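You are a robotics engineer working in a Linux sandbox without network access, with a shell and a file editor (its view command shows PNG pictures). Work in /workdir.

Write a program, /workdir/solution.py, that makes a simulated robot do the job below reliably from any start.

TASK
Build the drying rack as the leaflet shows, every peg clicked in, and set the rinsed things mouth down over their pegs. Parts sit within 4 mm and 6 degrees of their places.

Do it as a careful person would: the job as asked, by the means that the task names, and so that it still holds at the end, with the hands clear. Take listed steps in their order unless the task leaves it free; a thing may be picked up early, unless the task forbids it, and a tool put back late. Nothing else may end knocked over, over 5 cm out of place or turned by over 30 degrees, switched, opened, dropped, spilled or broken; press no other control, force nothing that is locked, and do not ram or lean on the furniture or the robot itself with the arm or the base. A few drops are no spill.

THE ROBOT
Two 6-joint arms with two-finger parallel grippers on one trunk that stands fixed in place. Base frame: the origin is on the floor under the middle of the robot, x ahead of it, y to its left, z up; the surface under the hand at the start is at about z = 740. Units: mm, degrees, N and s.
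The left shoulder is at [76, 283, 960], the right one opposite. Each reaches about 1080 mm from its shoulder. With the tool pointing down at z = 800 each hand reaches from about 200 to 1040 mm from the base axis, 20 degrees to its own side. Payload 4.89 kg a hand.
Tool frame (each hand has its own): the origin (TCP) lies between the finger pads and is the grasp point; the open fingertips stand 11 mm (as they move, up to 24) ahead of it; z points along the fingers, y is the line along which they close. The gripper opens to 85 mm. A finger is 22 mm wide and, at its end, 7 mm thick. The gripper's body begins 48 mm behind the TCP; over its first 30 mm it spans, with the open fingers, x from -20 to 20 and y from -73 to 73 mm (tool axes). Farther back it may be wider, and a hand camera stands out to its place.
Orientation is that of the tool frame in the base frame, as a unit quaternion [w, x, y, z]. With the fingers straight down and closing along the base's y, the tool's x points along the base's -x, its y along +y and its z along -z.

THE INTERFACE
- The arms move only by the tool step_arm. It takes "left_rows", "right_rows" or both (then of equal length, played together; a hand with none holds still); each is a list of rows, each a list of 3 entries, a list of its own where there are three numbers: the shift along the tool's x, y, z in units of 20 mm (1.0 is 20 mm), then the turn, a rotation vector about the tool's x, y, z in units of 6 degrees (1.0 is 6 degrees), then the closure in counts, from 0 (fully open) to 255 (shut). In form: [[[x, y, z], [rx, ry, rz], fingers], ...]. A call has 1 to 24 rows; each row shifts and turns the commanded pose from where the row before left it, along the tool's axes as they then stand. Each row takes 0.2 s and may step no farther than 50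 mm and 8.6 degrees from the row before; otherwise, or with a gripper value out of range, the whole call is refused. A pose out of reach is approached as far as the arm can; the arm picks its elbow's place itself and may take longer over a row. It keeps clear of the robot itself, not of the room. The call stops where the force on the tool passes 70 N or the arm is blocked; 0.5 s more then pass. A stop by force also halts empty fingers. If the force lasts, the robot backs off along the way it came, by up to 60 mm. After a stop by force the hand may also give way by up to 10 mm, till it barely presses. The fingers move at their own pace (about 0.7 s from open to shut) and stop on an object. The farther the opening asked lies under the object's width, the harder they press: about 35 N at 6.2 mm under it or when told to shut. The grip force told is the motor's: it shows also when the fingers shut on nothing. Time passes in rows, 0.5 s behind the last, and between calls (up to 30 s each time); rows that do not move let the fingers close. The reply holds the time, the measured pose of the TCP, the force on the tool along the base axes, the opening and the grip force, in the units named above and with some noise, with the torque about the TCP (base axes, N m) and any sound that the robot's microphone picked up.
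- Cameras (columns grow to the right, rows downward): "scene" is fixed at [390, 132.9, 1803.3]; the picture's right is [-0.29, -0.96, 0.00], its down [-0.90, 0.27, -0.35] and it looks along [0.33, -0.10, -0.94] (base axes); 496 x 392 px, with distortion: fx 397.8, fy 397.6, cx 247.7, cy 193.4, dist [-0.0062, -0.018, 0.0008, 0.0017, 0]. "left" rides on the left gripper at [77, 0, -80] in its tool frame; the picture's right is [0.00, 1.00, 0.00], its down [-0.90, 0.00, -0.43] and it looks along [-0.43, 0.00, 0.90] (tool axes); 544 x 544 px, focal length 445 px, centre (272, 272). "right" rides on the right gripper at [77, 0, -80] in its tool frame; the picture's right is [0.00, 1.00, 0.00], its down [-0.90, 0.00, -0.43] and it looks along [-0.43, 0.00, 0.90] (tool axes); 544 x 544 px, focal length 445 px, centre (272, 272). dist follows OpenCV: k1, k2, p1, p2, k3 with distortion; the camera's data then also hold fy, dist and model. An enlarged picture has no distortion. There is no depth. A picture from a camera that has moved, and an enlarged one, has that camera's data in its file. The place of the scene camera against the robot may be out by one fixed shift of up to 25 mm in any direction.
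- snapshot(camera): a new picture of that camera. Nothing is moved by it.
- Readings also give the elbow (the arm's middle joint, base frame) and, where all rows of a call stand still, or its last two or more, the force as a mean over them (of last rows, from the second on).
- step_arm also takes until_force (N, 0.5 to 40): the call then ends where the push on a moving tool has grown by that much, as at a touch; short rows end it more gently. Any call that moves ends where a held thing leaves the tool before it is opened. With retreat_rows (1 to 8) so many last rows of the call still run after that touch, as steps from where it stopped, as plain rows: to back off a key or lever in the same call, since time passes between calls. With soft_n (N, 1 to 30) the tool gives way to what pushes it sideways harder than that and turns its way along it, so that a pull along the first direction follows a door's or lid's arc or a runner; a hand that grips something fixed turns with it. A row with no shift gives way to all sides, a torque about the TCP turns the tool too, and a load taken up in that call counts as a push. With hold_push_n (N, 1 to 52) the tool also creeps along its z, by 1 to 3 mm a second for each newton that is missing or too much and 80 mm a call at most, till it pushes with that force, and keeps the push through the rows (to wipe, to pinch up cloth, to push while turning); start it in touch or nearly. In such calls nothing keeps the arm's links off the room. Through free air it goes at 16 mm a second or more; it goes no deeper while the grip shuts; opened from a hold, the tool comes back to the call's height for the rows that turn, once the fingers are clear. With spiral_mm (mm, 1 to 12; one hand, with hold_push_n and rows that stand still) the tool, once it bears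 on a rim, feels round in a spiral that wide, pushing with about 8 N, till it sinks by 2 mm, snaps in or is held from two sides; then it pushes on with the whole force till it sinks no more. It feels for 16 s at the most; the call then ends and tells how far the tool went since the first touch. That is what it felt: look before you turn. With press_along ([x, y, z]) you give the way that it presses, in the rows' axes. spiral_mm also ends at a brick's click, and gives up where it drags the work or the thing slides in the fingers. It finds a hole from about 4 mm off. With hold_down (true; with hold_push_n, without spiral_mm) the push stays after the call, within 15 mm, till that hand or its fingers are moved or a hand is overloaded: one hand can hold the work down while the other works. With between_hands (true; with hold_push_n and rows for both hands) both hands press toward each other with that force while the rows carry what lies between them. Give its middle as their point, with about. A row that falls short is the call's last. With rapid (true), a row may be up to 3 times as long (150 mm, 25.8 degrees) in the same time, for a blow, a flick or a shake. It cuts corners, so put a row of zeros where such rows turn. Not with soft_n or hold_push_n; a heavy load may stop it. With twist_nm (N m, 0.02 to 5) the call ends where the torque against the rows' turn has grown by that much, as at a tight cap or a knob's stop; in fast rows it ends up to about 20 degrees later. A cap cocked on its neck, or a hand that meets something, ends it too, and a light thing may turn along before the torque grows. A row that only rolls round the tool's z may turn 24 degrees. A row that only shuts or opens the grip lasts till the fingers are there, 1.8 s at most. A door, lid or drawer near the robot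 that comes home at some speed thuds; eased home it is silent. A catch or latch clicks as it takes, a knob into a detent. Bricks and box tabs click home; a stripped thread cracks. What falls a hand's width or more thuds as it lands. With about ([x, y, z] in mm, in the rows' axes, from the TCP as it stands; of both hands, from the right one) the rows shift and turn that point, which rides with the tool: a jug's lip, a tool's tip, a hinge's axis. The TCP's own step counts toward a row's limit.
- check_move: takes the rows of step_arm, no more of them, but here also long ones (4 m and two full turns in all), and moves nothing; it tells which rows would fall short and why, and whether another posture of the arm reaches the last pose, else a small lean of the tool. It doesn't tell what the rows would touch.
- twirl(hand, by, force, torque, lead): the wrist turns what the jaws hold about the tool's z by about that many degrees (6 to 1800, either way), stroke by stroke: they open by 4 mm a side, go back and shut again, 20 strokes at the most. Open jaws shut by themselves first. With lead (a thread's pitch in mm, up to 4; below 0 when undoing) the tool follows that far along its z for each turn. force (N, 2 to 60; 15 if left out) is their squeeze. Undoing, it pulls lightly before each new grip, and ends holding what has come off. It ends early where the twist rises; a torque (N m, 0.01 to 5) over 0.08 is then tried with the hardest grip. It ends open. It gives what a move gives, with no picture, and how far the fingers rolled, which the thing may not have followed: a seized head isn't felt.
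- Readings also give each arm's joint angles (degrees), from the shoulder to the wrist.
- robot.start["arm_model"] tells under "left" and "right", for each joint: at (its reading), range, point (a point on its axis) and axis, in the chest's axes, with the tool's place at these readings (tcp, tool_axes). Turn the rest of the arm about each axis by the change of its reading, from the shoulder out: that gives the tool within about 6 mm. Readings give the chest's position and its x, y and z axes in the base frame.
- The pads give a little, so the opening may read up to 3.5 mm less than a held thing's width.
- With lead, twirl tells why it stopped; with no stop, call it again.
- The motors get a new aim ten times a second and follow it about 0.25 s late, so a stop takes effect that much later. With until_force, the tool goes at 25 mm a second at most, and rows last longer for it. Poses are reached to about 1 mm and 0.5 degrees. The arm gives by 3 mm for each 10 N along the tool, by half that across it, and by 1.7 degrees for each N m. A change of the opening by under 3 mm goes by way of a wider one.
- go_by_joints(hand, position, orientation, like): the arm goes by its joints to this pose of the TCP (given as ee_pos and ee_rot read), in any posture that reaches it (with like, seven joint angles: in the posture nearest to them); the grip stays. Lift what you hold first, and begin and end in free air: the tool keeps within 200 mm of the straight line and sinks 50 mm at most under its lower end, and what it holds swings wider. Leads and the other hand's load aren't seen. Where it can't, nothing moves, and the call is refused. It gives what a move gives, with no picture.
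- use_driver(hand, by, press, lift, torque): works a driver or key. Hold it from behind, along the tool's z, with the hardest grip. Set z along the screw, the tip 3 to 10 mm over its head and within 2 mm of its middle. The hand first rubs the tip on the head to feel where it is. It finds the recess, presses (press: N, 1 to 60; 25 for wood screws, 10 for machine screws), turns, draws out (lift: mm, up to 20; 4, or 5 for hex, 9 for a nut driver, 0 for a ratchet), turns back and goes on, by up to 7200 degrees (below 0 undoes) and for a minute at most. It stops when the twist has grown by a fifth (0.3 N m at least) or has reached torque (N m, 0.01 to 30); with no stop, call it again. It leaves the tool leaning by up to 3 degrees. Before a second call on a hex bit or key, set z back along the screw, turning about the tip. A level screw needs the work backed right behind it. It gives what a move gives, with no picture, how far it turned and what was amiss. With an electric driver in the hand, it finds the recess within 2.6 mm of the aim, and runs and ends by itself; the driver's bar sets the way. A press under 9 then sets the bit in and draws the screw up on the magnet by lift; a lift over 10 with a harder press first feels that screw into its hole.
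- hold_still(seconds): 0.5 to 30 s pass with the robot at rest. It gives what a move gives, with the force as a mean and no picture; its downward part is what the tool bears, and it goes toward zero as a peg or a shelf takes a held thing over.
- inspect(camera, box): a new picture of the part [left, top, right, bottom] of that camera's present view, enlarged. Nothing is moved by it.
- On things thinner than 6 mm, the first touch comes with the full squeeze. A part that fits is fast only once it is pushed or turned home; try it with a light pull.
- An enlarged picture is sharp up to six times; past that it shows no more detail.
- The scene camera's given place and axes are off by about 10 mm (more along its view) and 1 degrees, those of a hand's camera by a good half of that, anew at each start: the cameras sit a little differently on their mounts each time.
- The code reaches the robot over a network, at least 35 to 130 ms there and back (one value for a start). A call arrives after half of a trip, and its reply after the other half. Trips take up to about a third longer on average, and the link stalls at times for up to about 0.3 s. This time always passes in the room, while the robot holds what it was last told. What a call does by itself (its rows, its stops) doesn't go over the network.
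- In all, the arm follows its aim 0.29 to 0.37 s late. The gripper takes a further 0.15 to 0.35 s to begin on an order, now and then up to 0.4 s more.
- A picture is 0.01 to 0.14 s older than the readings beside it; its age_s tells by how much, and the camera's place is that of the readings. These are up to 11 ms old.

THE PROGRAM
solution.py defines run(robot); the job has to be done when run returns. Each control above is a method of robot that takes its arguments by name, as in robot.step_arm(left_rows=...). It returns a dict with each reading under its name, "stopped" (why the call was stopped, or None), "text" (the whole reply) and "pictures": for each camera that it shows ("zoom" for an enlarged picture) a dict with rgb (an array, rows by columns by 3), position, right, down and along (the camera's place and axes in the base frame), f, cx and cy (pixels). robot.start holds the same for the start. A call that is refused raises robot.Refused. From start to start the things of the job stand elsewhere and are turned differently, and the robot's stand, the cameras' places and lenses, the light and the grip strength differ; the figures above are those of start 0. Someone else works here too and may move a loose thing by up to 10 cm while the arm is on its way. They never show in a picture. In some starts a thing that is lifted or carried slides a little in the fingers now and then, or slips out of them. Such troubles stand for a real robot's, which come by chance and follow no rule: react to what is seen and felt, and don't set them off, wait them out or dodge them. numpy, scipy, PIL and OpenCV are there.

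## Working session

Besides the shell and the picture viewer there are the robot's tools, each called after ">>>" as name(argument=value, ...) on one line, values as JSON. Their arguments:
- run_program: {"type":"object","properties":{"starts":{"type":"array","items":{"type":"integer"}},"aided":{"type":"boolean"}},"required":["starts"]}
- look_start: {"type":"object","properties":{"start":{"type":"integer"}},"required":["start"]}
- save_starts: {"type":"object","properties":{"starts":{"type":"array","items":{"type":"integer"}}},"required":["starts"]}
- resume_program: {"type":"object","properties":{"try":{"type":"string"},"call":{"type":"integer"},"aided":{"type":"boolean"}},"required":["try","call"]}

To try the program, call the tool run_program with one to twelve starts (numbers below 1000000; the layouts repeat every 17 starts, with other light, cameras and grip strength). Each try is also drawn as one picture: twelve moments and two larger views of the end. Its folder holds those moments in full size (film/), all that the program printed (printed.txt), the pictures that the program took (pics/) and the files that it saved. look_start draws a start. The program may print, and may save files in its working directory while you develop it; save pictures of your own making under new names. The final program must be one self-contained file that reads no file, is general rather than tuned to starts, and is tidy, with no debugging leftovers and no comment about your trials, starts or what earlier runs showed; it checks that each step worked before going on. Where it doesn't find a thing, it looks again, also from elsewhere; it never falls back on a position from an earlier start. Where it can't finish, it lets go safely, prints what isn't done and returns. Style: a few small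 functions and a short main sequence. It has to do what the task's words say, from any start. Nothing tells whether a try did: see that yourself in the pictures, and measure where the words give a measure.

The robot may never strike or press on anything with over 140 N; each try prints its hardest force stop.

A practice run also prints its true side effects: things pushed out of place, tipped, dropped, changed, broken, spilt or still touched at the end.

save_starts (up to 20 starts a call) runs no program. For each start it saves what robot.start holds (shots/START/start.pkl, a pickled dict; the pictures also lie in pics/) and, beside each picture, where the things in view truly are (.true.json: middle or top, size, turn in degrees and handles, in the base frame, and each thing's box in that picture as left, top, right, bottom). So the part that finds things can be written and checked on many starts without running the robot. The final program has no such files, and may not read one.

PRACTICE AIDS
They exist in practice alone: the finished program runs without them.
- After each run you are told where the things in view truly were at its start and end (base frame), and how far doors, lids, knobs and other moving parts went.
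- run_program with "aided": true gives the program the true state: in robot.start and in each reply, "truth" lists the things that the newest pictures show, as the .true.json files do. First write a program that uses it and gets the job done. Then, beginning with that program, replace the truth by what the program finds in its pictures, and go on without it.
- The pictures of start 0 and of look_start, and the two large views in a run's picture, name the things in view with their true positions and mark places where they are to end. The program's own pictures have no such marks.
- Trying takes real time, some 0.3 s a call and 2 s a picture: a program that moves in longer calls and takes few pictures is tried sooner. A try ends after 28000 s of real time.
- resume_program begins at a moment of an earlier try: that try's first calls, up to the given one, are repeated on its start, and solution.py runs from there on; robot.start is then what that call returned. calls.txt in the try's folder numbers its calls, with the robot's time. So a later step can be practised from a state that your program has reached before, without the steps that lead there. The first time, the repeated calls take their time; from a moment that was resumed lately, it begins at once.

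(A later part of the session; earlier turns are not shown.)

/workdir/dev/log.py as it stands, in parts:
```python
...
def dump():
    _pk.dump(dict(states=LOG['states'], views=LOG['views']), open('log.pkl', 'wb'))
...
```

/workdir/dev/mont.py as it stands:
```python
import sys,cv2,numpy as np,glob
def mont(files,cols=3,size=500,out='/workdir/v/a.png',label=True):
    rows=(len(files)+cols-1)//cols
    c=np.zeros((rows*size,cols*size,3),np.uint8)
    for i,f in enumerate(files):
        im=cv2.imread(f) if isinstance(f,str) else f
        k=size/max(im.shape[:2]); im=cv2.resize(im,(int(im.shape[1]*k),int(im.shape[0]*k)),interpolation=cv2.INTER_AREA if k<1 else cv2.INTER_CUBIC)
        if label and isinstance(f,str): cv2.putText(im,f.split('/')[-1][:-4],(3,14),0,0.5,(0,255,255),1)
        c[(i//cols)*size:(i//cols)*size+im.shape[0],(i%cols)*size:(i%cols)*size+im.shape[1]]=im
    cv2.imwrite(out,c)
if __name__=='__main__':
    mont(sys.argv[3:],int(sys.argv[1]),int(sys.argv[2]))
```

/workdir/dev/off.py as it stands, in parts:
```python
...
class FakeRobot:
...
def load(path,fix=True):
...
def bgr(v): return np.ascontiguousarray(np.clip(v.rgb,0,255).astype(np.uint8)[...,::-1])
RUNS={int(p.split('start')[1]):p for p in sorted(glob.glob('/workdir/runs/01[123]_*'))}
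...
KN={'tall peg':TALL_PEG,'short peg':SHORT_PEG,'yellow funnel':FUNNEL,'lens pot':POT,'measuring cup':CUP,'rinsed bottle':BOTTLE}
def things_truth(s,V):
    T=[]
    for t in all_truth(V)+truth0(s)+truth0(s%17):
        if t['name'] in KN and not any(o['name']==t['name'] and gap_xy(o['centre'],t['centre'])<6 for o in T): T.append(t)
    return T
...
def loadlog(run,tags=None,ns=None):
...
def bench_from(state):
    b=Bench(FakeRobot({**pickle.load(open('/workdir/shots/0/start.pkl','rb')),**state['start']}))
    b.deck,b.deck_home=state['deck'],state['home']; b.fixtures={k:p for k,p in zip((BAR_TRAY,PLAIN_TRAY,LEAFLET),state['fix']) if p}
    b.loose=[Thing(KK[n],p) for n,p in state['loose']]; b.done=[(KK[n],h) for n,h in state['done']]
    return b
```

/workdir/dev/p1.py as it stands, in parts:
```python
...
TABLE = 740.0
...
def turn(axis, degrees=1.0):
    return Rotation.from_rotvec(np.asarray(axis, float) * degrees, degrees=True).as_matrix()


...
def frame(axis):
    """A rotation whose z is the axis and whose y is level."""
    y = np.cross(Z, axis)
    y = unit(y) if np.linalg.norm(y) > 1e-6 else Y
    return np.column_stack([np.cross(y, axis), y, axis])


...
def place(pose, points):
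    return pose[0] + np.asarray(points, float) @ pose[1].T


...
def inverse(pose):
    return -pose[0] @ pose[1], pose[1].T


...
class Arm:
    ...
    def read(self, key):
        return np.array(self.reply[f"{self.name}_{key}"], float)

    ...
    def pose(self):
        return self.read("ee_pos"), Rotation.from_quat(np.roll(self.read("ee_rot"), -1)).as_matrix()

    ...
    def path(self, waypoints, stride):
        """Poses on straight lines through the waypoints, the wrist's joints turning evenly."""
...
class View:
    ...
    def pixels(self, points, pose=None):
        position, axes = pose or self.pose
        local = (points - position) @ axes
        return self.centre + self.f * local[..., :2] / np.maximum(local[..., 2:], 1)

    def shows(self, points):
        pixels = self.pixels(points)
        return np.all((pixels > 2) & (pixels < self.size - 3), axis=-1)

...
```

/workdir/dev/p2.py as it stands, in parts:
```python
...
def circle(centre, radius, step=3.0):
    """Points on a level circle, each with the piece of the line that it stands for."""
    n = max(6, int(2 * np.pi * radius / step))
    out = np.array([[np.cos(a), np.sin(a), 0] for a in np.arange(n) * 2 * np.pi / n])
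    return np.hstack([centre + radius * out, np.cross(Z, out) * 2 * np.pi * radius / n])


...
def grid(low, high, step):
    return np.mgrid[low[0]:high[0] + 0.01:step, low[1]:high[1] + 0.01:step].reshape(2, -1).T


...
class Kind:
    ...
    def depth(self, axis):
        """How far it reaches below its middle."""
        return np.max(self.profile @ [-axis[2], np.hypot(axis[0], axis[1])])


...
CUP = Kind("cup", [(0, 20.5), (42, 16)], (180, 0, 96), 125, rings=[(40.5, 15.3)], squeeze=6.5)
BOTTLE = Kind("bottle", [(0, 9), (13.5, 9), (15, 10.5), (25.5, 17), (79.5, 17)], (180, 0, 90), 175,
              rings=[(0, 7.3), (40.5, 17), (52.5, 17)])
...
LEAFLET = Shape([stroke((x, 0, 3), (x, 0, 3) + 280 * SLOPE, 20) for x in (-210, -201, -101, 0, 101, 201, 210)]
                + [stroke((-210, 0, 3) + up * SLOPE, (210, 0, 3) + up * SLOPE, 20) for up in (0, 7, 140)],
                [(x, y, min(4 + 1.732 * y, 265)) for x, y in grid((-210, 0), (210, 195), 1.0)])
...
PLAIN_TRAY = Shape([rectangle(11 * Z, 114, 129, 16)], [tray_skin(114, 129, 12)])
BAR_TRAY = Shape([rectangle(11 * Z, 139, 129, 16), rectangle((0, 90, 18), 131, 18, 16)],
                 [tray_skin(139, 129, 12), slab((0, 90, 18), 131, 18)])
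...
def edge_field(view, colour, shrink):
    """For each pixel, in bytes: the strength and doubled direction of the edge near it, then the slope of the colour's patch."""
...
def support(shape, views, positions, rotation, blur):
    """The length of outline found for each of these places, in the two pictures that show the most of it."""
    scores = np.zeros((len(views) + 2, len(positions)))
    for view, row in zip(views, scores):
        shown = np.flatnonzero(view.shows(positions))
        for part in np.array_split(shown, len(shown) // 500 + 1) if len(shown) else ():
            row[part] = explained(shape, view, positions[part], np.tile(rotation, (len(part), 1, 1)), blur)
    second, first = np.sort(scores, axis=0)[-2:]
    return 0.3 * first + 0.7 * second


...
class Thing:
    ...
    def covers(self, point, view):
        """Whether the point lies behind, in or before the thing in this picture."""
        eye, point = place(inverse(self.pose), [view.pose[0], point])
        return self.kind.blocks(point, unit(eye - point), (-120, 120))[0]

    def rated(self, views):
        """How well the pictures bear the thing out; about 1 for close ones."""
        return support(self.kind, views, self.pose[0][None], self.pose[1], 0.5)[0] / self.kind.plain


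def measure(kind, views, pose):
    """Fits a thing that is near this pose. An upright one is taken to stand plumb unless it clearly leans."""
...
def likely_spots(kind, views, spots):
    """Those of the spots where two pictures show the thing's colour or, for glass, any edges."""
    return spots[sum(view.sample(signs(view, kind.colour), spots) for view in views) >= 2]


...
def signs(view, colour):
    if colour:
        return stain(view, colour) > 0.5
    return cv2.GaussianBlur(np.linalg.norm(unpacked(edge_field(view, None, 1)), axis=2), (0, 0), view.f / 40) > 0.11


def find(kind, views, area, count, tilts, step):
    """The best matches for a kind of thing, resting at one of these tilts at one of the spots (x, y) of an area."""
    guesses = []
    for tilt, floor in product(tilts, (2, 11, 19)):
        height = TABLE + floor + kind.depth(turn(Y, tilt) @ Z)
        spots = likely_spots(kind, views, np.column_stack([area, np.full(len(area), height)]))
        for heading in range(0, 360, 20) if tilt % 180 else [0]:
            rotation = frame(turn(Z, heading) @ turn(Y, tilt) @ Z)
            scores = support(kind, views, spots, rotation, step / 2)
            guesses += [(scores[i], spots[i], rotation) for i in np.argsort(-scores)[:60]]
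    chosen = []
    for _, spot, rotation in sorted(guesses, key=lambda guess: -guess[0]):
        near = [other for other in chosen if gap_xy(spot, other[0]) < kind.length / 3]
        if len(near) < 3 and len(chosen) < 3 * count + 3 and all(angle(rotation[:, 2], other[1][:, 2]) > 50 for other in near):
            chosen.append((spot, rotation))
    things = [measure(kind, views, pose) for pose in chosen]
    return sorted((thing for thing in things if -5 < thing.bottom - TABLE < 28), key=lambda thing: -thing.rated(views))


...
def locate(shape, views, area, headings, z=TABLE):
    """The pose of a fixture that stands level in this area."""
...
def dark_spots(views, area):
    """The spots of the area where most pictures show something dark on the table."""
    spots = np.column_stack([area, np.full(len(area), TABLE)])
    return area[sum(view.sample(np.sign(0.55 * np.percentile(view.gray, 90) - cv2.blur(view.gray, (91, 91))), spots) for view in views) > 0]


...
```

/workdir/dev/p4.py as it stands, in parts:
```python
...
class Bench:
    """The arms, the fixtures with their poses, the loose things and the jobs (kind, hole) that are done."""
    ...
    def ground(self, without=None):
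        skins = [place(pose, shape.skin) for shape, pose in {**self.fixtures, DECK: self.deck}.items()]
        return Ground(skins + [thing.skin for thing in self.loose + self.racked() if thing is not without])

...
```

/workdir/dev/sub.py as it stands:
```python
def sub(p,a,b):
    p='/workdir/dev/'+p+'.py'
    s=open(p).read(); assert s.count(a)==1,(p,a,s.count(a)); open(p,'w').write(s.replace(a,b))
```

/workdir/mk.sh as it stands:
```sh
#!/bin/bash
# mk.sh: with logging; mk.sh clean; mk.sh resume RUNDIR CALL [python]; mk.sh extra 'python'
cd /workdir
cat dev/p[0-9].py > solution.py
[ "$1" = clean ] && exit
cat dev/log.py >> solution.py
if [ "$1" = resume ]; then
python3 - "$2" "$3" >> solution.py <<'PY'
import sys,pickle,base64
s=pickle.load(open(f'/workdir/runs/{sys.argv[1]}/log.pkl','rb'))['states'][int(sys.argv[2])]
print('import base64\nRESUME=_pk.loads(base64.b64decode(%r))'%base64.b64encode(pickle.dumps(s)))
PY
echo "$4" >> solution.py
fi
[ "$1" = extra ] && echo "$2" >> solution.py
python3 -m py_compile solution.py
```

```bash
cd /workdir; cat dev/log.py; cat dev/off.py; cat dev/q.sh
```

```text
# ================================================================ dev-only logging
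import pickle as _pk, time as _time, functools as _ft, traceback as _tb
np.set_printoptions(precision=1, suppress=True, linewidth=220)
LOG = dict(n=0, t=0.0, depth=0, truth=[], f=open('log.txt', 'w'), states={}, views=[], tag='')
KN = {'tall peg': TALL_PEG, 'short peg': SHORT_PEG, 'yellow funnel': FUNNEL, 'lens pot': POT, 'measuring cup': CUP, 'rinsed bottle': BOTTLE}
KK = {k.name: k for k in KN.values()}
def L(*a):
    print(f"{LOG['n']:4d} {LOG['t']:5.0f}s " + ' ' * LOG['depth'] + ' '.join(str(x) for x in a), file=LOG['f'], flush=True)
class Spy:
    def __init__(s, robot):
        s._r, s.start, s.Refused = robot, robot.start, robot.Refused
        LOG['truth'] = robot.start.get('truth') or []
    def __getattr__(s, name):
        f = getattr(s._r, name)
        def call(**k):
            try:
                r = f(**k)
            except s.Refused as e:
                L('REFUSED', name, e); raise
            LOG['n'] += 1
            LOG['t'] = r.get('t', LOG['t'])
            if r.get('truth'): LOG['truth'] = r['truth']
            if name == 'step_arm':
                h = 'left' if 'left_rows' in k else 'right'
                o = {a: b for a, b in k.items() if 'rows' not in a and a != 'press_along'}
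                extra = [l for l in r['text'].split('\n') if l and not l.startswith(('t:', 'left_', 'right_', 'chest', 'truth', 'left joints', 'right joints'))]
                if r['stopped'] or 'hold_push_n' in o or any(w in r['text'] for w in ('heard', 'out of reach')):
                    L('  >', h, o, np.array(r[h + '_ee_pos']), 'F', np.array(r[h + '_ft_force']), 'gap', r[h + '_finger_gap'], '|', ' '.join(extra)[:330])
                elif VERBOSE:
                    L('  .', h, len(k[h + '_rows']), o, np.array(r[h + '_ee_pos']), 'F', np.array(r[h + '_ft_force']), 'gap', r[h + '_finger_gap'])
            return r
        return call
VERBOSE = True
def tr(kind, p):
    c = [t for t in LOG['truth'] if KN.get(t['name']) is kind]
    if not c: return 'no truth'
    t = min(c, key=lambda t: np.linalg.norm(np.array(t['centre']) - p))
    return f"err {p - np.array(t['centre'])} ttilt {t['tilt']}"
def tdeck(pose):
    c = [t for t in LOG['truth'] if t['name'] == 'peg deck']
    s = f"deck {pose[0]} yaw {yaw_of(pose):.1f} tilt {angle(pose[1][:, 2], Z):.1f}"
    return s + (f" | true {c[0]['centre']} {c[0]['yaw']} {c[0]['tilt']}" if c else '')
def th(t): return f"{t.kind.name} {t.pose[0]} tilt {angle(t.axis, Z):.0f} {tr(t.kind, t.pose[0])}"
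def st(s):
    if not s or s.arm is None: return 'None'
    return f"{s.arm.name} w{s.worth:.0f} at {s.pose[0]} tilt {angle(s.pose[1][:, 2], -Z):.0f} gap {s.gap} cost {s.grip.cost:.0f}"
def wrap(name, before=None, after=None):
    f = globals()[name]
    @_ft.wraps(f)
    def g(*a, **k):
        L(name, before(*a, **k) if before else ''); LOG['depth'] += 1; old = LOG['tag']; LOG['tag'] = name; t0 = _time.process_time()
        try:
            r = f(*a, **k)
        except Trouble as e:
            L('!!', name, e); raise
        finally:
            LOG['depth'] -= 1; LOG['tag'] = old
        if after: L(' =', after(r, *a, **k), f'cpu {_time.process_time() - t0:.1f}')
        return r
    globals()[name] = g
def held(arm): return f"{arm.name} held {arm.held.pose[0]} ax {arm.held.axis * 57.3} {th(Thing(arm.held.kind, chain(arm.pose, arm.held.pose)))} gap {arm.read('finger_gap')}"
def state(b):
    return dict(deck=b.deck, home=b.deck_home, fix=[b.fixtures.get(s) for s in (BAR_TRAY, PLAIN_TRAY, LEAFLET)], loose=[(t.kind.name, t.pose) for t in b.loose],
                done=[(k.name, h) for k, h in b.done], arms=[(a.gap, a.lens, a.balance) for a in b.arms], start={k: b.arms[0].robot.start[k] for k in ('chest position', 'arm_model')}, n=LOG['n'])
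def dump():
    _pk.dump(dict(states=LOG['states'], views=LOG['views']), open('log.pkl', 'wb'))
def keep(b, step, *a, **k):
    LOG['states'][LOG['n']] = state(b); dump()
    return f"{step.__name__} {a and (a[0][0].name, a[0][1])}"
_V = View.__init__
def _init(self, picture, arm):
    _V(self, picture, arm); self.n = LOG['n']
    LOG['views'].append(dict(n=LOG['n'], tag=LOG['tag'], hand=arm.name, lens=arm.lens, balance=arm.balance, truth=LOG['truth'], pose=arm.pose,
                             held=[a.held and (a.held.kind.name, a.held.pose, a.pose) for a in LOG['bench'].arms], pic={k: v for k, v in picture.items() if k != 'rgb'}))
View.__init__ = _init
_B = Bench.__init__
def _binit(self, robot):
    if RESUME: robot.start = {**RESUME['start'], **robot.start}
    _B(self, robot); LOG['bench'] = self
    if RESUME:
        s = RESUME; LOG['n'] = s['n']
        self.deck, self.deck_home = s['deck'], s['home']
        self.fixtures = {k: p for k, p in zip((BAR_TRAY, PLAIN_TRAY, LEAFLET), s['fix']) if p}
        self.loose = [Thing(KK[n], p) for n, p in s['loose']]; self.done = [(KK[n], h) for n, h in s['done']]
        for a, v in zip(self.arms, s['arms']): a.gap, a.lens, a.balance = v
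Bench.__init__ = _binit
RESUME = None
ONLY = None
_persist = persist
def persist(bench, step, *a, **k):
    if RESUME and (step is seat_deck and bench.deck or step is survey and bench.fixtures or step is install and a[0] in bench.done): return
    if ONLY and step is install and JOBS.index(a[0]) not in ONLY: return
    return _persist(bench, step, *a, **k)
wrap('persist', keep)
wrap('seat_deck'); wrap('free_hands')
wrap('calibrate', None, lambda r, arm, v: f"{arm.name} {len(v)} lens {np.round(arm.lens, 2).tolist()} {tdeck(r)}")
wrap('sight_drip_tray', None, lambda r, arm: f"{r and (r[0], round(yaw_of(r), 1))} {[(t['centre'], t['yaw']) for t in LOG['truth'] if t['name'] == 'drip tray']}")
wrap('carry_deck')
wrap('survey', None, lambda r, b: tdeck(b.deck) + ''.join(f"\n        {t.kind.name} {t.pose[0]} tilt {angle(t.axis, Z):.0f}" for t in b.loose) + ''.join(f"\n        fix {p[0]} {yaw_of(p):.0f}" for p in b.fixtures.values()))
wrap('examine', lambda b, t: f"{t.kind.name} {t.pose[0]}", lambda r, b, t: f"{th(t)} rated {t.rated(r):.2f}")
wrap('plan', None, lambda r, *a: f"{st(r[0])} -> {st(r[1])}")
wrap('pick')
wrap('take', lambda arm, t, g: th(t), lambda r, arm, *a: held(arm))
wrap('check_hold', None, lambda r, arm, *a: held(arm))
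wrap('hand_over'); wrap('put_down'); wrap('set_on_rack'); wrap('press_peg', lambda arm, seat: f"seat {seat[0]}"); wrap('lower_onto_peg', lambda arm, seat, f: f"seat {seat[0]}"); wrap('let_go')
wrap('follow_deck', None, lambda r, b, v: tdeck(b.deck))
wrap('verify', None, lambda r, b, arm, job: th(Thing(job[0], b.goal(job))))
_rated = Thing.rated
def rated(self, views):
    r = _rated(self, views)
    if LOG['tag'] in ('pick', 'check_hold', 'verify'): L('   rated', f"{r:.2f}", th(self))
    return r
Thing.rated = rated
_run = run
def run(robot):
    try:
        _run(Spy(robot))
    except BaseException:
        L(_tb.format_exc()); raise
    finally:
        L('END'); dump()
"offline helpers"
import sys,json,pickle,glob,os,types,cv2,numpy as np
sys.path.insert(0,'/workdir/dev')
from mont import mont
np.set_printoptions(precision=2,suppress=True,linewidth=170)
def source():
    return ''.join(open(f).read() for f in sorted(glob.glob('/workdir/dev/p[0-9].py')))
exec(compile(source(),'sol','exec'))
class FakeRobot:
    def __init__(s,start): s.start=start
def start_views(s):
    d=pickle.load(open(f'/workdir/shots/{s}/start.pkl','rb')); r=FakeRobot(d)
    arms={h:Arm(r,h) for h in('left','right')}
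    return arms,{h:View(d['pictures'][h],arms[h]) for h in arms}
def truth0(s):
    T={}
    for c in ['scene','left','right']:
        for t in json.load(open(f'/workdir/shots/{s}/pics/000_{c}.true.json'))['things']: T[(t['name'],tuple(t['centre']))]=t
    return list(T.values())
def yaw(R): return np.degrees(np.arctan2(R[1,0],R[0,0]))
class FakeArm:
    def __init__(s,v,base):
        s.name=v['hand']; s.lens=v['lens']; s.balance=v['balance']; s.reply=v['reply']
    read=Arm.read; pose=Arm.pose
def load(path,fix=True):
    "views of a collection run; with fix, each with its hand's final lens"
    d=pickle.load(open(path+'/data.pkl','rb')); out=[]
    last={}
    for v in d['views']: last[v['hand']]=(v['lens'],v['balance'])
    LENS=pickle.load(open('/workdir/dev/lens.pkl','rb')); n=int(path.split('start')[1])
    for h in last:
        if (n,h) in LENS and os.path.basename(path)[:3] in('011','012','013'): last[h]=(LENS[n,h],last[h][1])
    for v in d['views']:
        a=FakeArm(v,None)
        if fix: a.lens,a.balance=last[v['hand']]
        w=View(v['pic'],a); w.tag=v['tag']; w.truth=v['truth']; w.hand=v['hand']; w.raw=v['pic']['rgb']; out.append(w)
    return d['start'],out
def bgr(v): return np.ascontiguousarray(np.clip(v.rgb,0,255).astype(np.uint8)[...,::-1])
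RUNS={int(p.split('start')[1]):p for p in sorted(glob.glob('/workdir/runs/01[123]_*'))}
RUNS[24]='/workdir/runs/012_start24'
def all_truth(V,st=None):
    "latest truth of the survey and close views"
    T={}
    for v in V:
        if v.tag in('survey','calR') or isinstance(v.tag,tuple):
            for t in v.truth or []: T[(t['name'],)+tuple(np.round(np.array(t['centre'][:2])/8))]=t
    out=[]
    for t in T.values():
        if not any(o['name']==t['name'] and gap_xy(o['centre'],t['centre'])<6 for o in out): out.append(t)
    return out
KN={'tall peg':TALL_PEG,'short peg':SHORT_PEG,'yellow funnel':FUNNEL,'lens pot':POT,'measuring cup':CUP,'rinsed bottle':BOTTLE}
def things_truth(s,V):
    T=[]
    for t in all_truth(V)+truth0(s)+truth0(s%17):
        if t['name'] in KN and not any(o['name']==t['name'] and gap_xy(o['centre'],t['centre'])<6 for o in T): T.append(t)
    return T
def draw(v,shape,pose,im=None,k=1,col=(0,0,255)):
    im=bgr(v) if im is None else im
    eye=(v.pose[0]-pose[0])@pose[1]
    o,sp=shape.outline(eye[None]); o=o[0].T; o=o[abs(o[:,3:6]).sum(1)>0]
    for q in v.pixels(place((pose[0],pose[1]@np.reshape(sp,(3,3))),o[:,:3])): cv2.circle(im,tuple(((q+.5)*k*8-4).round().astype(int).clip(-9999,99999).tolist()),10,col,-1,cv2.LINE_AA,3)
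    return im
def crop(v,shape,pose,h=45,n=380,gamma=.7):
    k=3 if v.f<600 else 1
    im=cv2.resize((255*(bgr(v)/255.)**gamma).astype(np.uint8),None,fx=k,fy=k,interpolation=cv2.INTER_CUBIC); draw(v,shape,pose,im,k)
    u=v.pixels(pose[0])*k; h=h*v.scale(pose[0])*k
    return cv2.warpAffine(im,np.array([[2*h/n,0,u[0]-h],[0,2*h/n,u[1]-h]]),(n,n),flags=cv2.WARP_INVERSE_MAP|cv2.INTER_LINEAR)
def seeing(views,p): return [v for v in views if np.all(abs(v.pixels(np.array(p))-272)<262)]
def fixtures_truth(s,V):
    T=all_truth(V)+truth0(s)+truth0(s%17)+truth0(s%17+17)
    for v in V: T+=v.truth or []
    out={}
    for t in T:
        if t['name'] not in KN and 'size' in t: out.setdefault(t['name'],t)
    return out
def rect(v,P,z,hx,hy,r=.4,g=.6):
    u,w=np.meshgrid(np.arange(-hx,hx,r),np.arange(hy,-hy,-r))
    q=v.pixels(place(P,np.dstack([u,w,0*u+z-P[0][2]]))).astype(np.float32)
    im=cv2.remap((255*(bgr(v)/255.)**g).astype(np.uint8),q[...,0],q[...,1],cv2.INTER_CUBIC)
    for a in range(-150,151,10):
        cv2.line(im,(int((a+hx)/r),0),(int((a+hx)/r),20 if a%50==0 else 8),(0,0,255)); cv2.line(im,(0,int((hy-a)/r)),(20 if a%50==0 else 8,int((hy-a)/r)),(0,0,255))
    return im
def bench_of(s):
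    b=Bench(FakeRobot(pickle.load(open(f'/workdir/shots/{s}/start.pkl','rb'))))
    b.deck,fx,th=pickle.load(open(f'/tmp/bench{s}.pkl','rb')); b.fixtures=dict(zip((BAR_TRAY,PLAIN_TRAY,LEAFLET),fx)); b.loose=[Thing(KN[n],p) for n,p in th]
    return b
KK={k.name:k for k in KN.values()}
def loadlog(run,tags=None,ns=None):
    "views of a logged run, by call number"
    path=glob.glob(f'/workdir/runs/{run}*')[0] if '_start' not in run else f'/workdir/runs/{run}'
    d=pickle.load(open(path+'/log.pkl','rb')); files=[f for f in sorted(glob.glob(path+'/pics/*.png'),key=lambda f:int(os.path.basename(f).split('_')[0])) if not os.path.basename(f).startswith('000')]
    files=files[len(files)-len(d['views']):]; out={}
    for v,f in zip(d['views'],files):
        if tags and v['tag'] not in tags or ns and v['n'] not in ns: continue
        a=types.SimpleNamespace(lens=v['lens'],balance=v['balance'])
        w=View({**v['pic'],'rgb':cv2.imread(f)[...,::-1]},a); w.__dict__.update(n=v['n'],tag=v['tag'],truth=v['truth'],hand=v['hand'],tool=v['pose'],held=v['held'],file=f); out[v['n']]=w
    return out,d['states']
def bench_from(state):
    b=Bench(FakeRobot({**pickle.load(open('/workdir/shots/0/start.pkl','rb')),**state['start']}))
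    b.deck,b.deck_home=state['deck'],state['home']; b.fixtures={k:p for k,p in zip((BAR_TRAY,PLAIN_TRAY,LEAFLET),state['fix']) if p}
    b.loose=[Thing(KK[n],p) for n,p in state['loose']]; b.done=[(KK[n],h) for n,h in state['done']]
    return b
#!/bin/bash
# q.sh RUN FROM TO [all]: log lines between two call numbers
f=/workdir/runs/$1/log.txt
awk -v a=$2 -v b=$3 '($1+0==$1 && $2 ~ /s$/){n=$1} n>=a && n<=b' $f | { [ -n "$4" ] && cat || grep -v '^ *[0-9]* *[0-9]*s *\. '; } | sed 's/the commanded pose is now the measured one//; s/stopped in row/row/; s/the force on the tool changed by as much as was asked/touch/' | cut -c1-${W:-230}
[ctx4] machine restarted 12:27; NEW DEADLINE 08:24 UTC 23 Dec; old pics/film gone
```

```bash
cd /workdir; ./mk.sh clean; cat > /tmp/t1.py <<'E'
exec(open('dev/off.py').read())
for s in sorted(RUNS):
    st,V=load(RUNS[s])
    T=things_truth(s,V)
    print(s%17,s,len(T),' | '.join(f"{t['name'].split()[-1][:3]}{'T' if t['name']=='tall peg' else ''} {t['centre'][2]:.0f} {t['tilt']:.0f}" for t in sorted(T,key=lambda t:t['name'])))
E
python3 /tmp/t1.py; ls runs/021_start10; grep -v ' \. ' runs/021_start10/log.txt | tail -30 | cut -c1-200
```

```text
0 17 14 pot 762 0 | cup 761 0 | bot 780 0 | bot 780 0 | bot 784 0 | bot 780 0 | peg 756 0 | peg 756 0 | peg 768 0 | pegT 771 0 | pegT 775 0 | pegT 771 0 | pegT 771 0 | fun 772 0
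1 18 14 pot 758 0 | cup 765 0 | bot 780 0 | bot 780 0 | bot 780 0 | bot 780 0 | peg 756 0 | peg 756 0 | peg 756 0 | pegT 765 70 | pegT 749 96 | pegT 771 0 | pegT 775 0 | fun 772 0
2 19 14 pot 758 0 | cup 761 0 | bot 780 0 | bot 784 0 | bot 784 0 | bot 784 0 | peg 756 0 | peg 756 0 | peg 756 0 | pegT 749 96 | pegT 771 0 | pegT 775 0 | pegT 771 0 | fun 768 0
3 20 14 pot 758 0 | cup 765 0 | bot 780 0 | bot 780 0 | bot 780 0 | bot 780 0 | peg 762 57 | peg 760 0 | peg 774 0 | pegT 783 0 | pegT 771 0 | pegT 771 0 | pegT 775 0 | fun 768 0
4 21 14 pot 762 0 | cup 761 0 | bot 784 0 | bot 784 0 | bot 784 0 | bot 784 0 | peg 756 0 | peg 756 0 | peg 756 0 | pegT 771 0 | pegT 775 0 | pegT 771 0 | pegT 775 0 | fun 768 0
5 22 14 pot 758 0 | cup 761 0 | bot 784 0 | bot 780 0 | bot 780 0 | bot 780 0 | peg 760 0 | peg 747 95 | peg 760 0 | pegT 771 0 | pegT 771 0 | pegT 771 0 | pegT 771 0 | fun 768 0
6 23 14 pot 758 0 | cup 765 0 | bot 784 0 | bot 780 0 | bot 784 0 | bot 784 0 | peg 756 0 | peg 756 0 | peg 756 0 | pegT 771 0 | pegT 753 96 | pegT 771 0 | pegT 771 0 | fun 768 0
7 24 14 pot 762 0 | cup 761 0 | bot 780 0 | bot 780 0 | bot 780 0 | bot 780 0 | peg 756 0 | peg 756 0 | peg 756 0 | pegT 771 0 | pegT 771 0 | pegT 771 0 | pegT 771 0 | fun 768 0
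8 25 14 pot 762 0 | cup 761 0 | bot 780 0 | bot 780 0 | bot 784 0 | bot 784 0 | peg 756 0 | peg 756 0 | peg 756 0 | pegT 749 96 | pegT 771 0 | pegT 771 0 | pegT 771 0 | fun 772 0
9 26 14 pot 758 0 | cup 761 0 | bot 780 0 | bot 784 0 | bot 784 0 | bot 780 0 | peg 756 0 | peg 751 95 | peg 756 0 | pegT 764 90 | pegT 771 0 | pegT 771 0 | pegT 771 0 | fun 768 0
10 27 14 pot 758 0 | cup 765 0 | bot 780 0 | bot 784 0 | bot 780 0 | bot 780 0 | peg 756 0 | peg 756 0 | peg 751 95 | pegT 771 0 | pegT 771 0 | pegT 771 0 | pegT 771 0 | fun 768 0
11 28 14 pot 762 0 | cup 761 0 | bot 780 0 | bot 780 0 | bot 780 0 | bot 780 0 | peg 756 0 | peg 756 0 | peg 756 0 | pegT 771 0 | pegT 749 96 | pegT 749 96 | pegT 771 0 | fun 768 0
12 29 14 pot 758 0 | cup 761 0 | bot 780 0 | bot 784 0 | bot 780 0 | bot 784 0 | peg 760 0 | peg 756 0 | peg 760 0 | pegT 775 0 | pegT 771 0 | pegT 771 0 | pegT 771 0 | fun 768 0
13 30 14 pot 762 0 | cup 765 0 | bot 780 0 | bot 780 0 | bot 757 90 | bot 780 0 | peg 747 95 | peg 756 0 | peg 756 0 | pegT 771 0 | pegT 771 0 | pegT 771 0 | pegT 764 90 | fun 768 0
14 31 14 pot 758 0 | cup 765 0 | bot 784 0 | bot 784 0 | bot 780 0 | bot 780 0 | peg 747 95 | peg 760 0 | peg 747 95 | pegT 771 0 | pegT 771 0 | pegT 749 96 | pegT 771 0 | fun 768 0
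15 32 14 pot 758 0 | cup 761 0 | bot 784 0 | bot 780 0 | bot 780 0 | bot 780 0 | peg 756 0 | peg 756 0 | peg 747 95 | pegT 771 0 | pegT 771 0 | pegT 771 0 | pegT 771 0 | fun 772 0
16 33 14 pot 758 0 | cup 761 0 | bot 780 0 | bot 780 0 | bot 784 0 | bot 780 0 | peg 760 0 | peg 760 0 | peg 747 95 | pegT 771 0 | pegT 771 0 | pegT 771 0 | pegT 771 0 | fun 772 0
calls.txt
film
film.png
log.pkl
log.txt
pics
printed.txt
solution.py
   0     0s persist seat_deck ()
   0     0s  seat_deck 
  17    34s   calibrate 
  17    34s    = left 6 lens [0.48, 2.88, 17.35, 0.21, 0.46, 0.23] deck [539.9 277.4 761.7] yaw -21.1 tilt 0.6 | true [540.0, 277.0, 765.0] -21.0 1 cpu 0.5
  17    34s   sight_drip_tray 
  21    40s    = (array([615.6, -87.9, 740. ]), np.float64(90.1)) [([615.0, -88.0, 748.0], -90.0)] cpu 0.1
  21    40s   carry_deck 
  43    70s      > left {'until_force': 5} [622.4 -88.6 788.3] F [ 0.6  0.4 -2.4] gap 8.1 | stopped in row 1 (left hand): the force on the tool changed by as much as was asked; the commanded pose now 
  43    70s    let_go 
  61   105s   calibrate 
  61   105s    = right 6 lens [-1.0, 0.26, -2.71, -0.63, -0.27, -0.14] deck [615.6 -88.4 760.1] yaw -89.7 tilt 0.0 | true [616.0, -88.0, 763.0] -90.0 0 cpu 0.6
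```

```bash
cd /workdir; cat dev/sub.py; cat > /tmp/mkdata.py <<'E'
exec(open('dev/off.py').read())
import time
# fixtures for the 021 runs
for s in (1,2,4,9,10,13,14,15):
    V,S=loadlog(f'021_start{s}')
    tags={}
    for v in V.values(): tags[v.tag]=tags.get(v.tag,0)+1
    print(s,tags,list(S))
E
python3 /tmp/mkdata.py; cat dev/x2.py; ls /tmp/bench*.pkl | wc -l
```

```text
def sub(p,a,b):
    p='/workdir/dev/'+p+'.py'
    s=open(p).read(); assert s.count(a)==1,(p,a,s.count(a)); open(p,'w').write(s.replace(a,b))
1 {'seat_deck': 13, 'sight_drip_tray': 2, 'carry_deck': 1, 'survey': 24} [0, 58, 107]
2 {'seat_deck': 13, 'sight_drip_tray': 2, 'carry_deck': 1, 'survey': 24} [0, 54, 103]
4 {'seat_deck': 13, 'sight_drip_tray': 2, 'carry_deck': 1, 'survey': 24} [0, 58, 107]
9 {'seat_deck': 13, 'sight_drip_tray': 2, 'carry_deck': 1, 'survey': 24} [0, 54, 103]
10 {'seat_deck': 13, 'sight_drip_tray': 2, 'carry_deck': 1, 'survey': 24} [0, 61, 110]
13 {'seat_deck': 13, 'sight_drip_tray': 2, 'carry_deck': 1, 'survey': 24} [0, 56, 105]
14 {'seat_deck': 13, 'sight_drip_tray': 2, 'carry_deck': 1, 'survey': 24} [0, 61, 110]
15 {'seat_deck': 13, 'sight_drip_tray': 2, 'carry_deck': 1, 'survey': 24} [0, 56, 105]
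def run(robot):
    try:
        b = Bench(Spy(robot)); persist(b, seat_deck); LOG['tag'] = 'survey'; keep(b, sweep); sweep(b); keep(b, sweep)
    finally:
        dump()
16
```

```bash
cd /workdir; cat > /tmp/ed1.py <<'E'
exec(open('dev/sub.py').read())
sub('p2','''    """The best matches for a kind of thing, resting at one of these tilts at one of the spots (x, y) of an area."""
    guesses = []
    for tilt, floor in product(tilts, (2, 11, 19)):
        height = TABLE + floor + kind.depth(turn(Y, tilt) @ Z)
        spots = likely_spots(kind, views, np.column_stack([area, np.full(len(area), height)]))
''','''    """The best matches for a kind of thing that rests at one of these tilts near one of an area's points on the ground."""
    guesses = []
    for tilt, floor in product(tilts, TABLE + np.array([2, 11, 19]) if kind.colour else [area[:, 2:]]):
        spots = likely_spots(kind, views, area * (X + Y) + (floor + kind.depth(turn(Y, tilt) @ Z)) * Z)
''')
E
python3 /tmp/ed1.py
cat >> dev/off.py <<'E'
def dataset(key):
    "key: 17..33 (old collection) or '1','2'.. (run 021). Returns survey views, bench with fixtures, truth"
    if isinstance(key,str):
        V,S=loadlog(f'021_start{key}',tags=('survey',)); V=list(V.values()); b=bench_from(S[max(S)]); s=int(key)
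        so=[k for k in RUNS if k%17==s%17][0]; T=pickle.load(open(f'/tmp/truth{so}.pkl','rb'))
    else:
        _,V=load(RUNS[key]); T=things_truth(key,V); pickle.dump(T,open(f'/tmp/truth{key}.pkl','wb')); V=[v for v in V if v.tag=='survey']
        b=Bench(FakeRobot(pickle.load(open('/workdir/shots/0/start.pkl','rb'))))
        b.deck=pickle.load(open(f'/tmp/bench{key}.pkl','rb'))[0] if os.path.exists(f'/tmp/bench{key}.pkl') else (np.array([600,-80,760.]),turn(Z,-90))
    f=f'/tmp/fix{key!r}.pkl'
    if not os.path.exists(f):
        dark = dark_spots(V, grid((400, -600), (950, 600), 10))
        bar = locate(BAR_TRAY, V, dark, range(0, 360, 5))
        pickle.dump([bar, locate(PLAIN_TRAY, V, dark[np.linalg.norm(dark - bar[0][:2], axis=1) > 230], range(0, 180, 5)), locate(LEAFLET, V, grid((600, -500), (1050, 500), 12), range(-114, -65, 4))],open(f,'wb'))
    b.fixtures=dict(zip((BAR_TRAY,PLAIN_TRAY,LEAFLET),pickle.load(open(f,'rb'))))
    return V,b,T
E
cat > /tmp/t2.py <<'E'
exec(open('dev/off.py').read())
import time
for key in eval(sys.argv[1]):
    V,b,T=dataset(key)
    g=b.ground(); area=np.pad(grid((290,-700),(1060,620),4),((0,0),(0,1))); area[:,2]=g.height(area)
    ac,be,_=place(inverse(b.fixtures[LEAFLET]),area).T; area=area[(abs(ac)>210)|(be<0)]
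    known=[Thing(KN[t['name']],(np.array(t['centre'],float),np.eye(3))) for t in T if KN[t['name']].colour]
    for kind,n in((BOTTLE,4),(CUP,1)):
        t0=time.process_time(); out=[]
        for th in find(kind,V,area,n+2,kind.tilts[:1],4):
            clear=[v for v in V if not any(o.covers(th.pose[0],v) for o in known)]
            r=th.rated(clear); tt=min(T,key=lambda t:np.linalg.norm(t['centre']-th.pose[0])); d=np.linalg.norm(tt['centre']-th.pose[0])
            ok=KN[tt['name']] is kind and d<8
            if r>0.12: out.append(f"{'*' if ok else ''}{r:.2f}"+(f"[{d:.0f}]" if ok else f"({th.pose[0][0]:.0f},{th.pose[0][1]:.0f},{th.bottom-740:.0f}{' '+tt['name'][-3:] if d<40 else ''})"))
            if ok: known.append(th)
        print(repr(key),kind.name,f'{time.process_time()-t0:.0f}s',' '.join(out[:8]),flush=True)
    edge_field.cache_clear(); signs.cache_clear()
E
(python3 /tmp/t2.py "range(17,34)" > /tmp/o1.txt 2>&1 &) ; sleep 100; python3 /tmp/t2.py "['1','2','4','9','10','13','14','15']" ; cat /tmp/o1.txt
```

```text
'1' bottle 7s *0.52[1] *0.49[1] *0.45[1] 0.43(491,553,-3) *0.43[1]
'1' cup 3s *0.73[1] 0.55(492,556,2)
'2' bottle 7s *0.54[2] *0.52[2] *0.48[2] *0.46[2] 0.22(495,554,25) 0.14(651,544,-2)
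'2' cup 5s *0.54[1] 0.30(646,547,-4)
'4' bottle 11s *0.57[1] *0.55[2] *0.55[1] *0.49[2] 0.35(501,551,16)
'4' cup 6s *0.69[1] 0.42(501,551,-1) 0.41(650,540,7)
17 bottle 5s *0.51[1] *0.42[1] *0.37[1] *0.33[1] 0.18(671,-163,23) 0.14(432,374,2)
17 cup 4s *0.52[2]
18 bottle 6s *0.55[1] *0.52[1] *0.48[1] *0.41[1]
18 cup 4s *0.72[1] 0.28(454,-205,-1 tle)
19 bottle 7s *0.45[2] *0.43[1] *0.37[1] *0.36[1]
19 cup 4s *0.39[1]
20 bottle 5s *0.50[1] *0.35[1] *0.27[1]
20 cup 3s *0.57[1] 0.24(483,-183,5 tle) 0.20(536,114,1 peg) 0.18(550,17,6)
21 bottle 3s *0.52[1] *0.47[1] *0.44[1] *0.43[1] 0.26(660,463,-3)
21 cup 3s *0.36[1]
22 bottle 6s *0.36[2] *0.29[1] *0.29[2] *0.20[2]
22 cup 4s 0.12(896,-295,1)
23 bottle 5s *0.44[1] *0.40[1] *0.35[2] *0.30[1]
23 cup 3s *0.60[1]
Traceback (most recent call last):
  File "/tmp/t2.py", line 4, in <module>
    V,b,T=dataset(key)
          ~~~~~~~^^^^^
  File "<string>", line 115, in dataset
  File "sol", line 632, in locate
ValueError: all the input arrays must have same number of dimensions, but the array at index 0 has 3 dimension(s) and the array at index 1 has 2 dimension(s)Traceback (most recent call last):
  File "/tmp/t2.py", line 4, in <module>
    V,b,T=dataset(key)
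          ~~~~~~~^^^^^
  File "<string>", line 107, in dataset
FileNotFoundError: [Errno 2] No such file or directory: '/tmp/truth26.pkl'
```

```bash
cd /workdir; cat > /tmp/t3.py <<'E'
exec(open('dev/off.py').read())
V,b,T=dataset('1')
p=np.array([491,553,780.]); ims=[]
for v in V:
    if v.shows(p):
        im=bgr(v); cv2.circle(im,tuple(v.pixels(p).astype(int).tolist()),25,(0,0,255),1); cv2.imwrite(f'/tmp/a{len(ims)}.png',im); ims.append(f'/tmp/a{len(ims)}.png')
print(len(ims)); os.system('python3 dev/mont.py 3 480 '+' '.join(ims[:6]))
for r in ('012_start24','013_start24'):
    _,V=load('runs/'+r); tags={}
    for v in V: tags[str(v.tag)[:8]]=tags.get(str(v.tag)[:8],0)+1
    print(r,tags)
E
python3 /tmp/t3.py
```

```text
3
012_start24 {'start': 1, 'calL': 5, 'tray': 2, 'deckheld': 2, 'calR': 5}
013_start24 {'start': 1, 'calL': 5, 'tray': 2, 'deckheld': 2, 'calR': 5}
```

View /workdir/v/a.png

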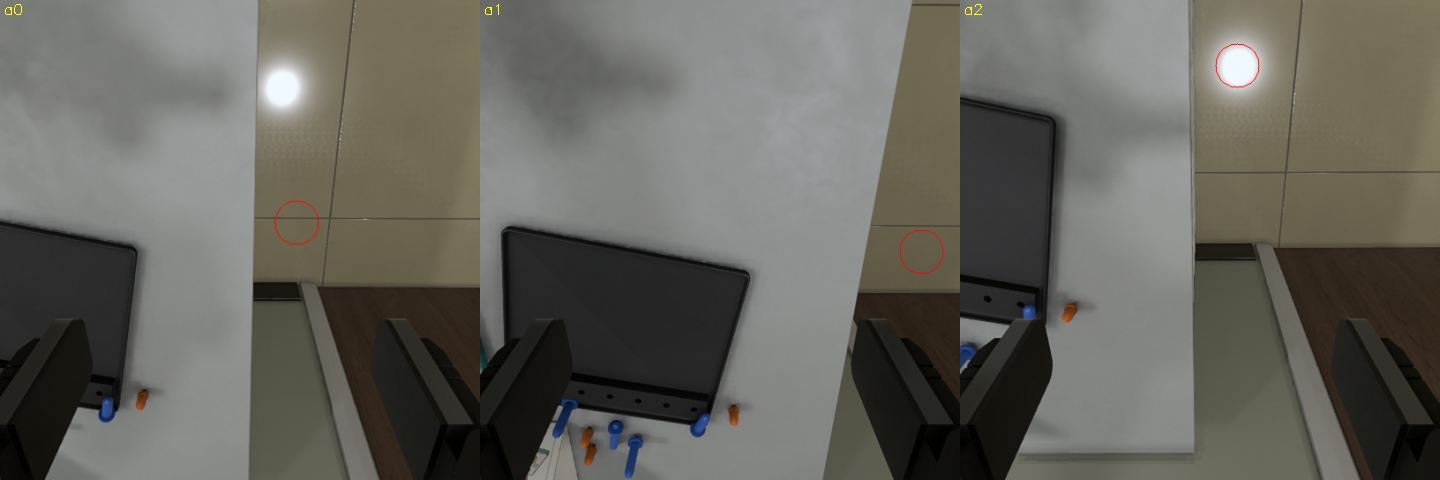

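```bash
cd /workdir; cat > /tmp/ed2.py <<'E'
exec(open('dev/sub.py').read())
sub('p2','''    second, first = np.sort(scores, axis=0)[-2:]
    return 0.3 * first + 0.7 * second
''','''    return np.sqrt(np.sort(scores, axis=0)[-2:].prod(axis=0))
''')
sub('p2','''    """The length of outline found for each of these places, in the two pictures that show the most of it."""''',
'''    """The length of outline found for each of these places, as a mean of the two pictures that show the most of it."""''')
E
python3 /tmp/ed2.py
(python3 /tmp/t2.py "[k for k in range(17,34) if k!=24]" > /tmp/o1.txt 2>&1 &) ; sleep 200; python3 /tmp/t2.py "['1','2','4','9','10','13','14','15']" ; sleep 20; cat /tmp/o1.txt
```

```text
'1' bottle 10s *0.53[1] *0.49[1] *0.47[1] *0.46[1]
'1' cup 5s *0.73[1] 0.15(555,-196,14)
'2' bottle 9s *0.55[2] *0.52[2] *0.49[2] *0.46[2]
'2' cup 6s *0.54[1] 0.26(749,-408,3 tle) 0.17(566,-119,-2 cup)
'4' bottle 10s *0.57[1] *0.56[2] *0.56[1] *0.49[2]
'4' cup 8s *0.73[1] 0.14(739,-353,-1 tle)
'9' bottle 12s *0.67[1] *0.56[1] *0.50[1] *0.25[1]
'9' cup 7s *0.73[1]
'10' bottle 12s *0.47[2] *0.41[0] *0.38[0] *0.31[1]
'10' cup 6s *0.67[1] 0.23(724,-443,-5)
'13' bottle 9s *0.47[1] *0.41[1] *0.40[2] 0.16(385,-100,-1 tle)
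'13' cup 5s *0.71[1] 0.18(524,-649,5) 0.13(765,-452,-1)
'14' bottle 8s *0.56[1] *0.49[1] *0.46[1] *0.31[2]
'14' cup 4s *0.76[0] 0.28(823,94,-1 peg) 0.31(644,537,0) 0.19(441,-109,22)
'15' bottle 8s *0.60[1] *0.57[1] *0.54[1] *0.51[2]
'15' cup 5s *0.60[1] 0.16(589,-205,-4)
17 bottle 7s *0.52[1] *0.45[1] *0.39[1] *0.36[1]
17 cup 3s *0.52[2]
18 bottle 5s *0.56[1] *0.54[1] *0.50[1] *0.44[1]
18 cup 3s *0.73[1] 0.30(454,-205,-1 tle)
19 bottle 6s *0.46[2] *0.43[1] *0.38[1] *0.37[1]
19 cup 4s *0.40[1]
20 bottle 5s *0.50[1] *0.36[1] *0.28[1] 0.12(674,44,6)
20 cup 3s *0.57[1] 0.20(536,114,1 peg) 0.19(550,17,6)
21 bottle 7s *0.52[1] *0.49[1] *0.46[1] *0.46[1]
21 cup 4s *0.39[1]
22 bottle 7s *0.38[2] *0.30[1] *0.29[2] *0.21[2]
22 cup 4s 
23 bottle 6s *0.45[1] *0.40[1] *0.37[2] *0.32[1]
23 cup 4s *0.61[1]
25 bottle 6s *0.45[1] *0.45[1] *0.38[1] *0.32[1]
25 cup 4s *0.45[1]
26 bottle 6s *0.52[0] *0.49[1] *0.28[1] 0.16(675,-496,-0 cup)
26 cup 3s *0.65[1]
27 bottle 5s *0.50[1] *0.41[1] *0.35[1]
27 cup 3s *0.63[1] 0.28(726,-443,-1) 0.14(721,-190,3)
28 bottle 6s *0.46[1] *0.41[1] *0.34[0] 0.19(702,-44,10)
28 cup 4s *0.42[1]
29 bottle 5s *0.44[2] *0.37[1] *0.35[2]
29 cup 4s 0.45(746,-15,-2) 0.32(818,43,-5) *0.20[1]
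30 bottle 4s *0.43[1] *0.37[2]
30 cup 3s *0.68[2] 0.18(463,-273,-3 tle) 0.15(468,-301,-4 tle)
31 bottle 4s *0.56[2] *0.56[1] *0.49[2] *0.17[1]
31 cup 3s *0.72[2] 0.22(826,95,-4 peg) 0.19(444,-102,16) 0.17(665,-73,23)
32 bottle 6s *0.56[2] *0.55[2] *0.54[2] *0.33[1]
32 cup 3s 0.17(911,-356,1)
33 bottle 6s *0.45[2] *0.39[1]
33 cup 2s *0.70[4] 0.19(500,117,1 peg) 0.19(429,-286,-4 tle)
```

```bash
cd /workdir; cat > /tmp/t3.py <<'E'
exec(open('dev/off.py').read())
ims=[]
for key in ('9','14'):
    V,b,T=dataset(key)
    t=max((t for t in T if t['name']=='rinsed bottle'),key=lambda t:t['centre'][0]); p=np.array(t['centre'],float); print(p)
    th=measure(BOTTLE,V,(p,frame(-Z)))
    vs=sorted([v for v in V if v.shows(p)],key=lambda v:-th.rated([v,v]))[:3]
    for v in vs:
        print(th.rated([v,v]),v.pose[0])
        im=bgr(v); cv2.circle(im,tuple(v.pixels(p).astype(int).tolist()),45,(0,0,255),1); cv2.imwrite(f'/tmp/a{len(ims)}.png',im); ims.append(f'/tmp/a{len(ims)}.png')
print(len(ims)); os.system('python3 dev/mont.py 3 480 '+' '.join(ims[:6]))
E
python3 /tmp/t3.py
```

```text
[ 893. -351.  780.]
0.2665217808314732 [ 490.31 -433.1  1152.41]
0.23209623064313617 [ 505.89 -263.85 1150.5 ]
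0.2188299560546875 [ 666.09 -108.79 1150.11]
[ 918. -392.  780.]
0.3387914603097098 [ 514.16 -265.35 1140.26]
0.27671007428850447 [ 498.26 -436.14 1138.97]
0.24882522583007813 [ 667.26 -594.35 1140.46]
6
```

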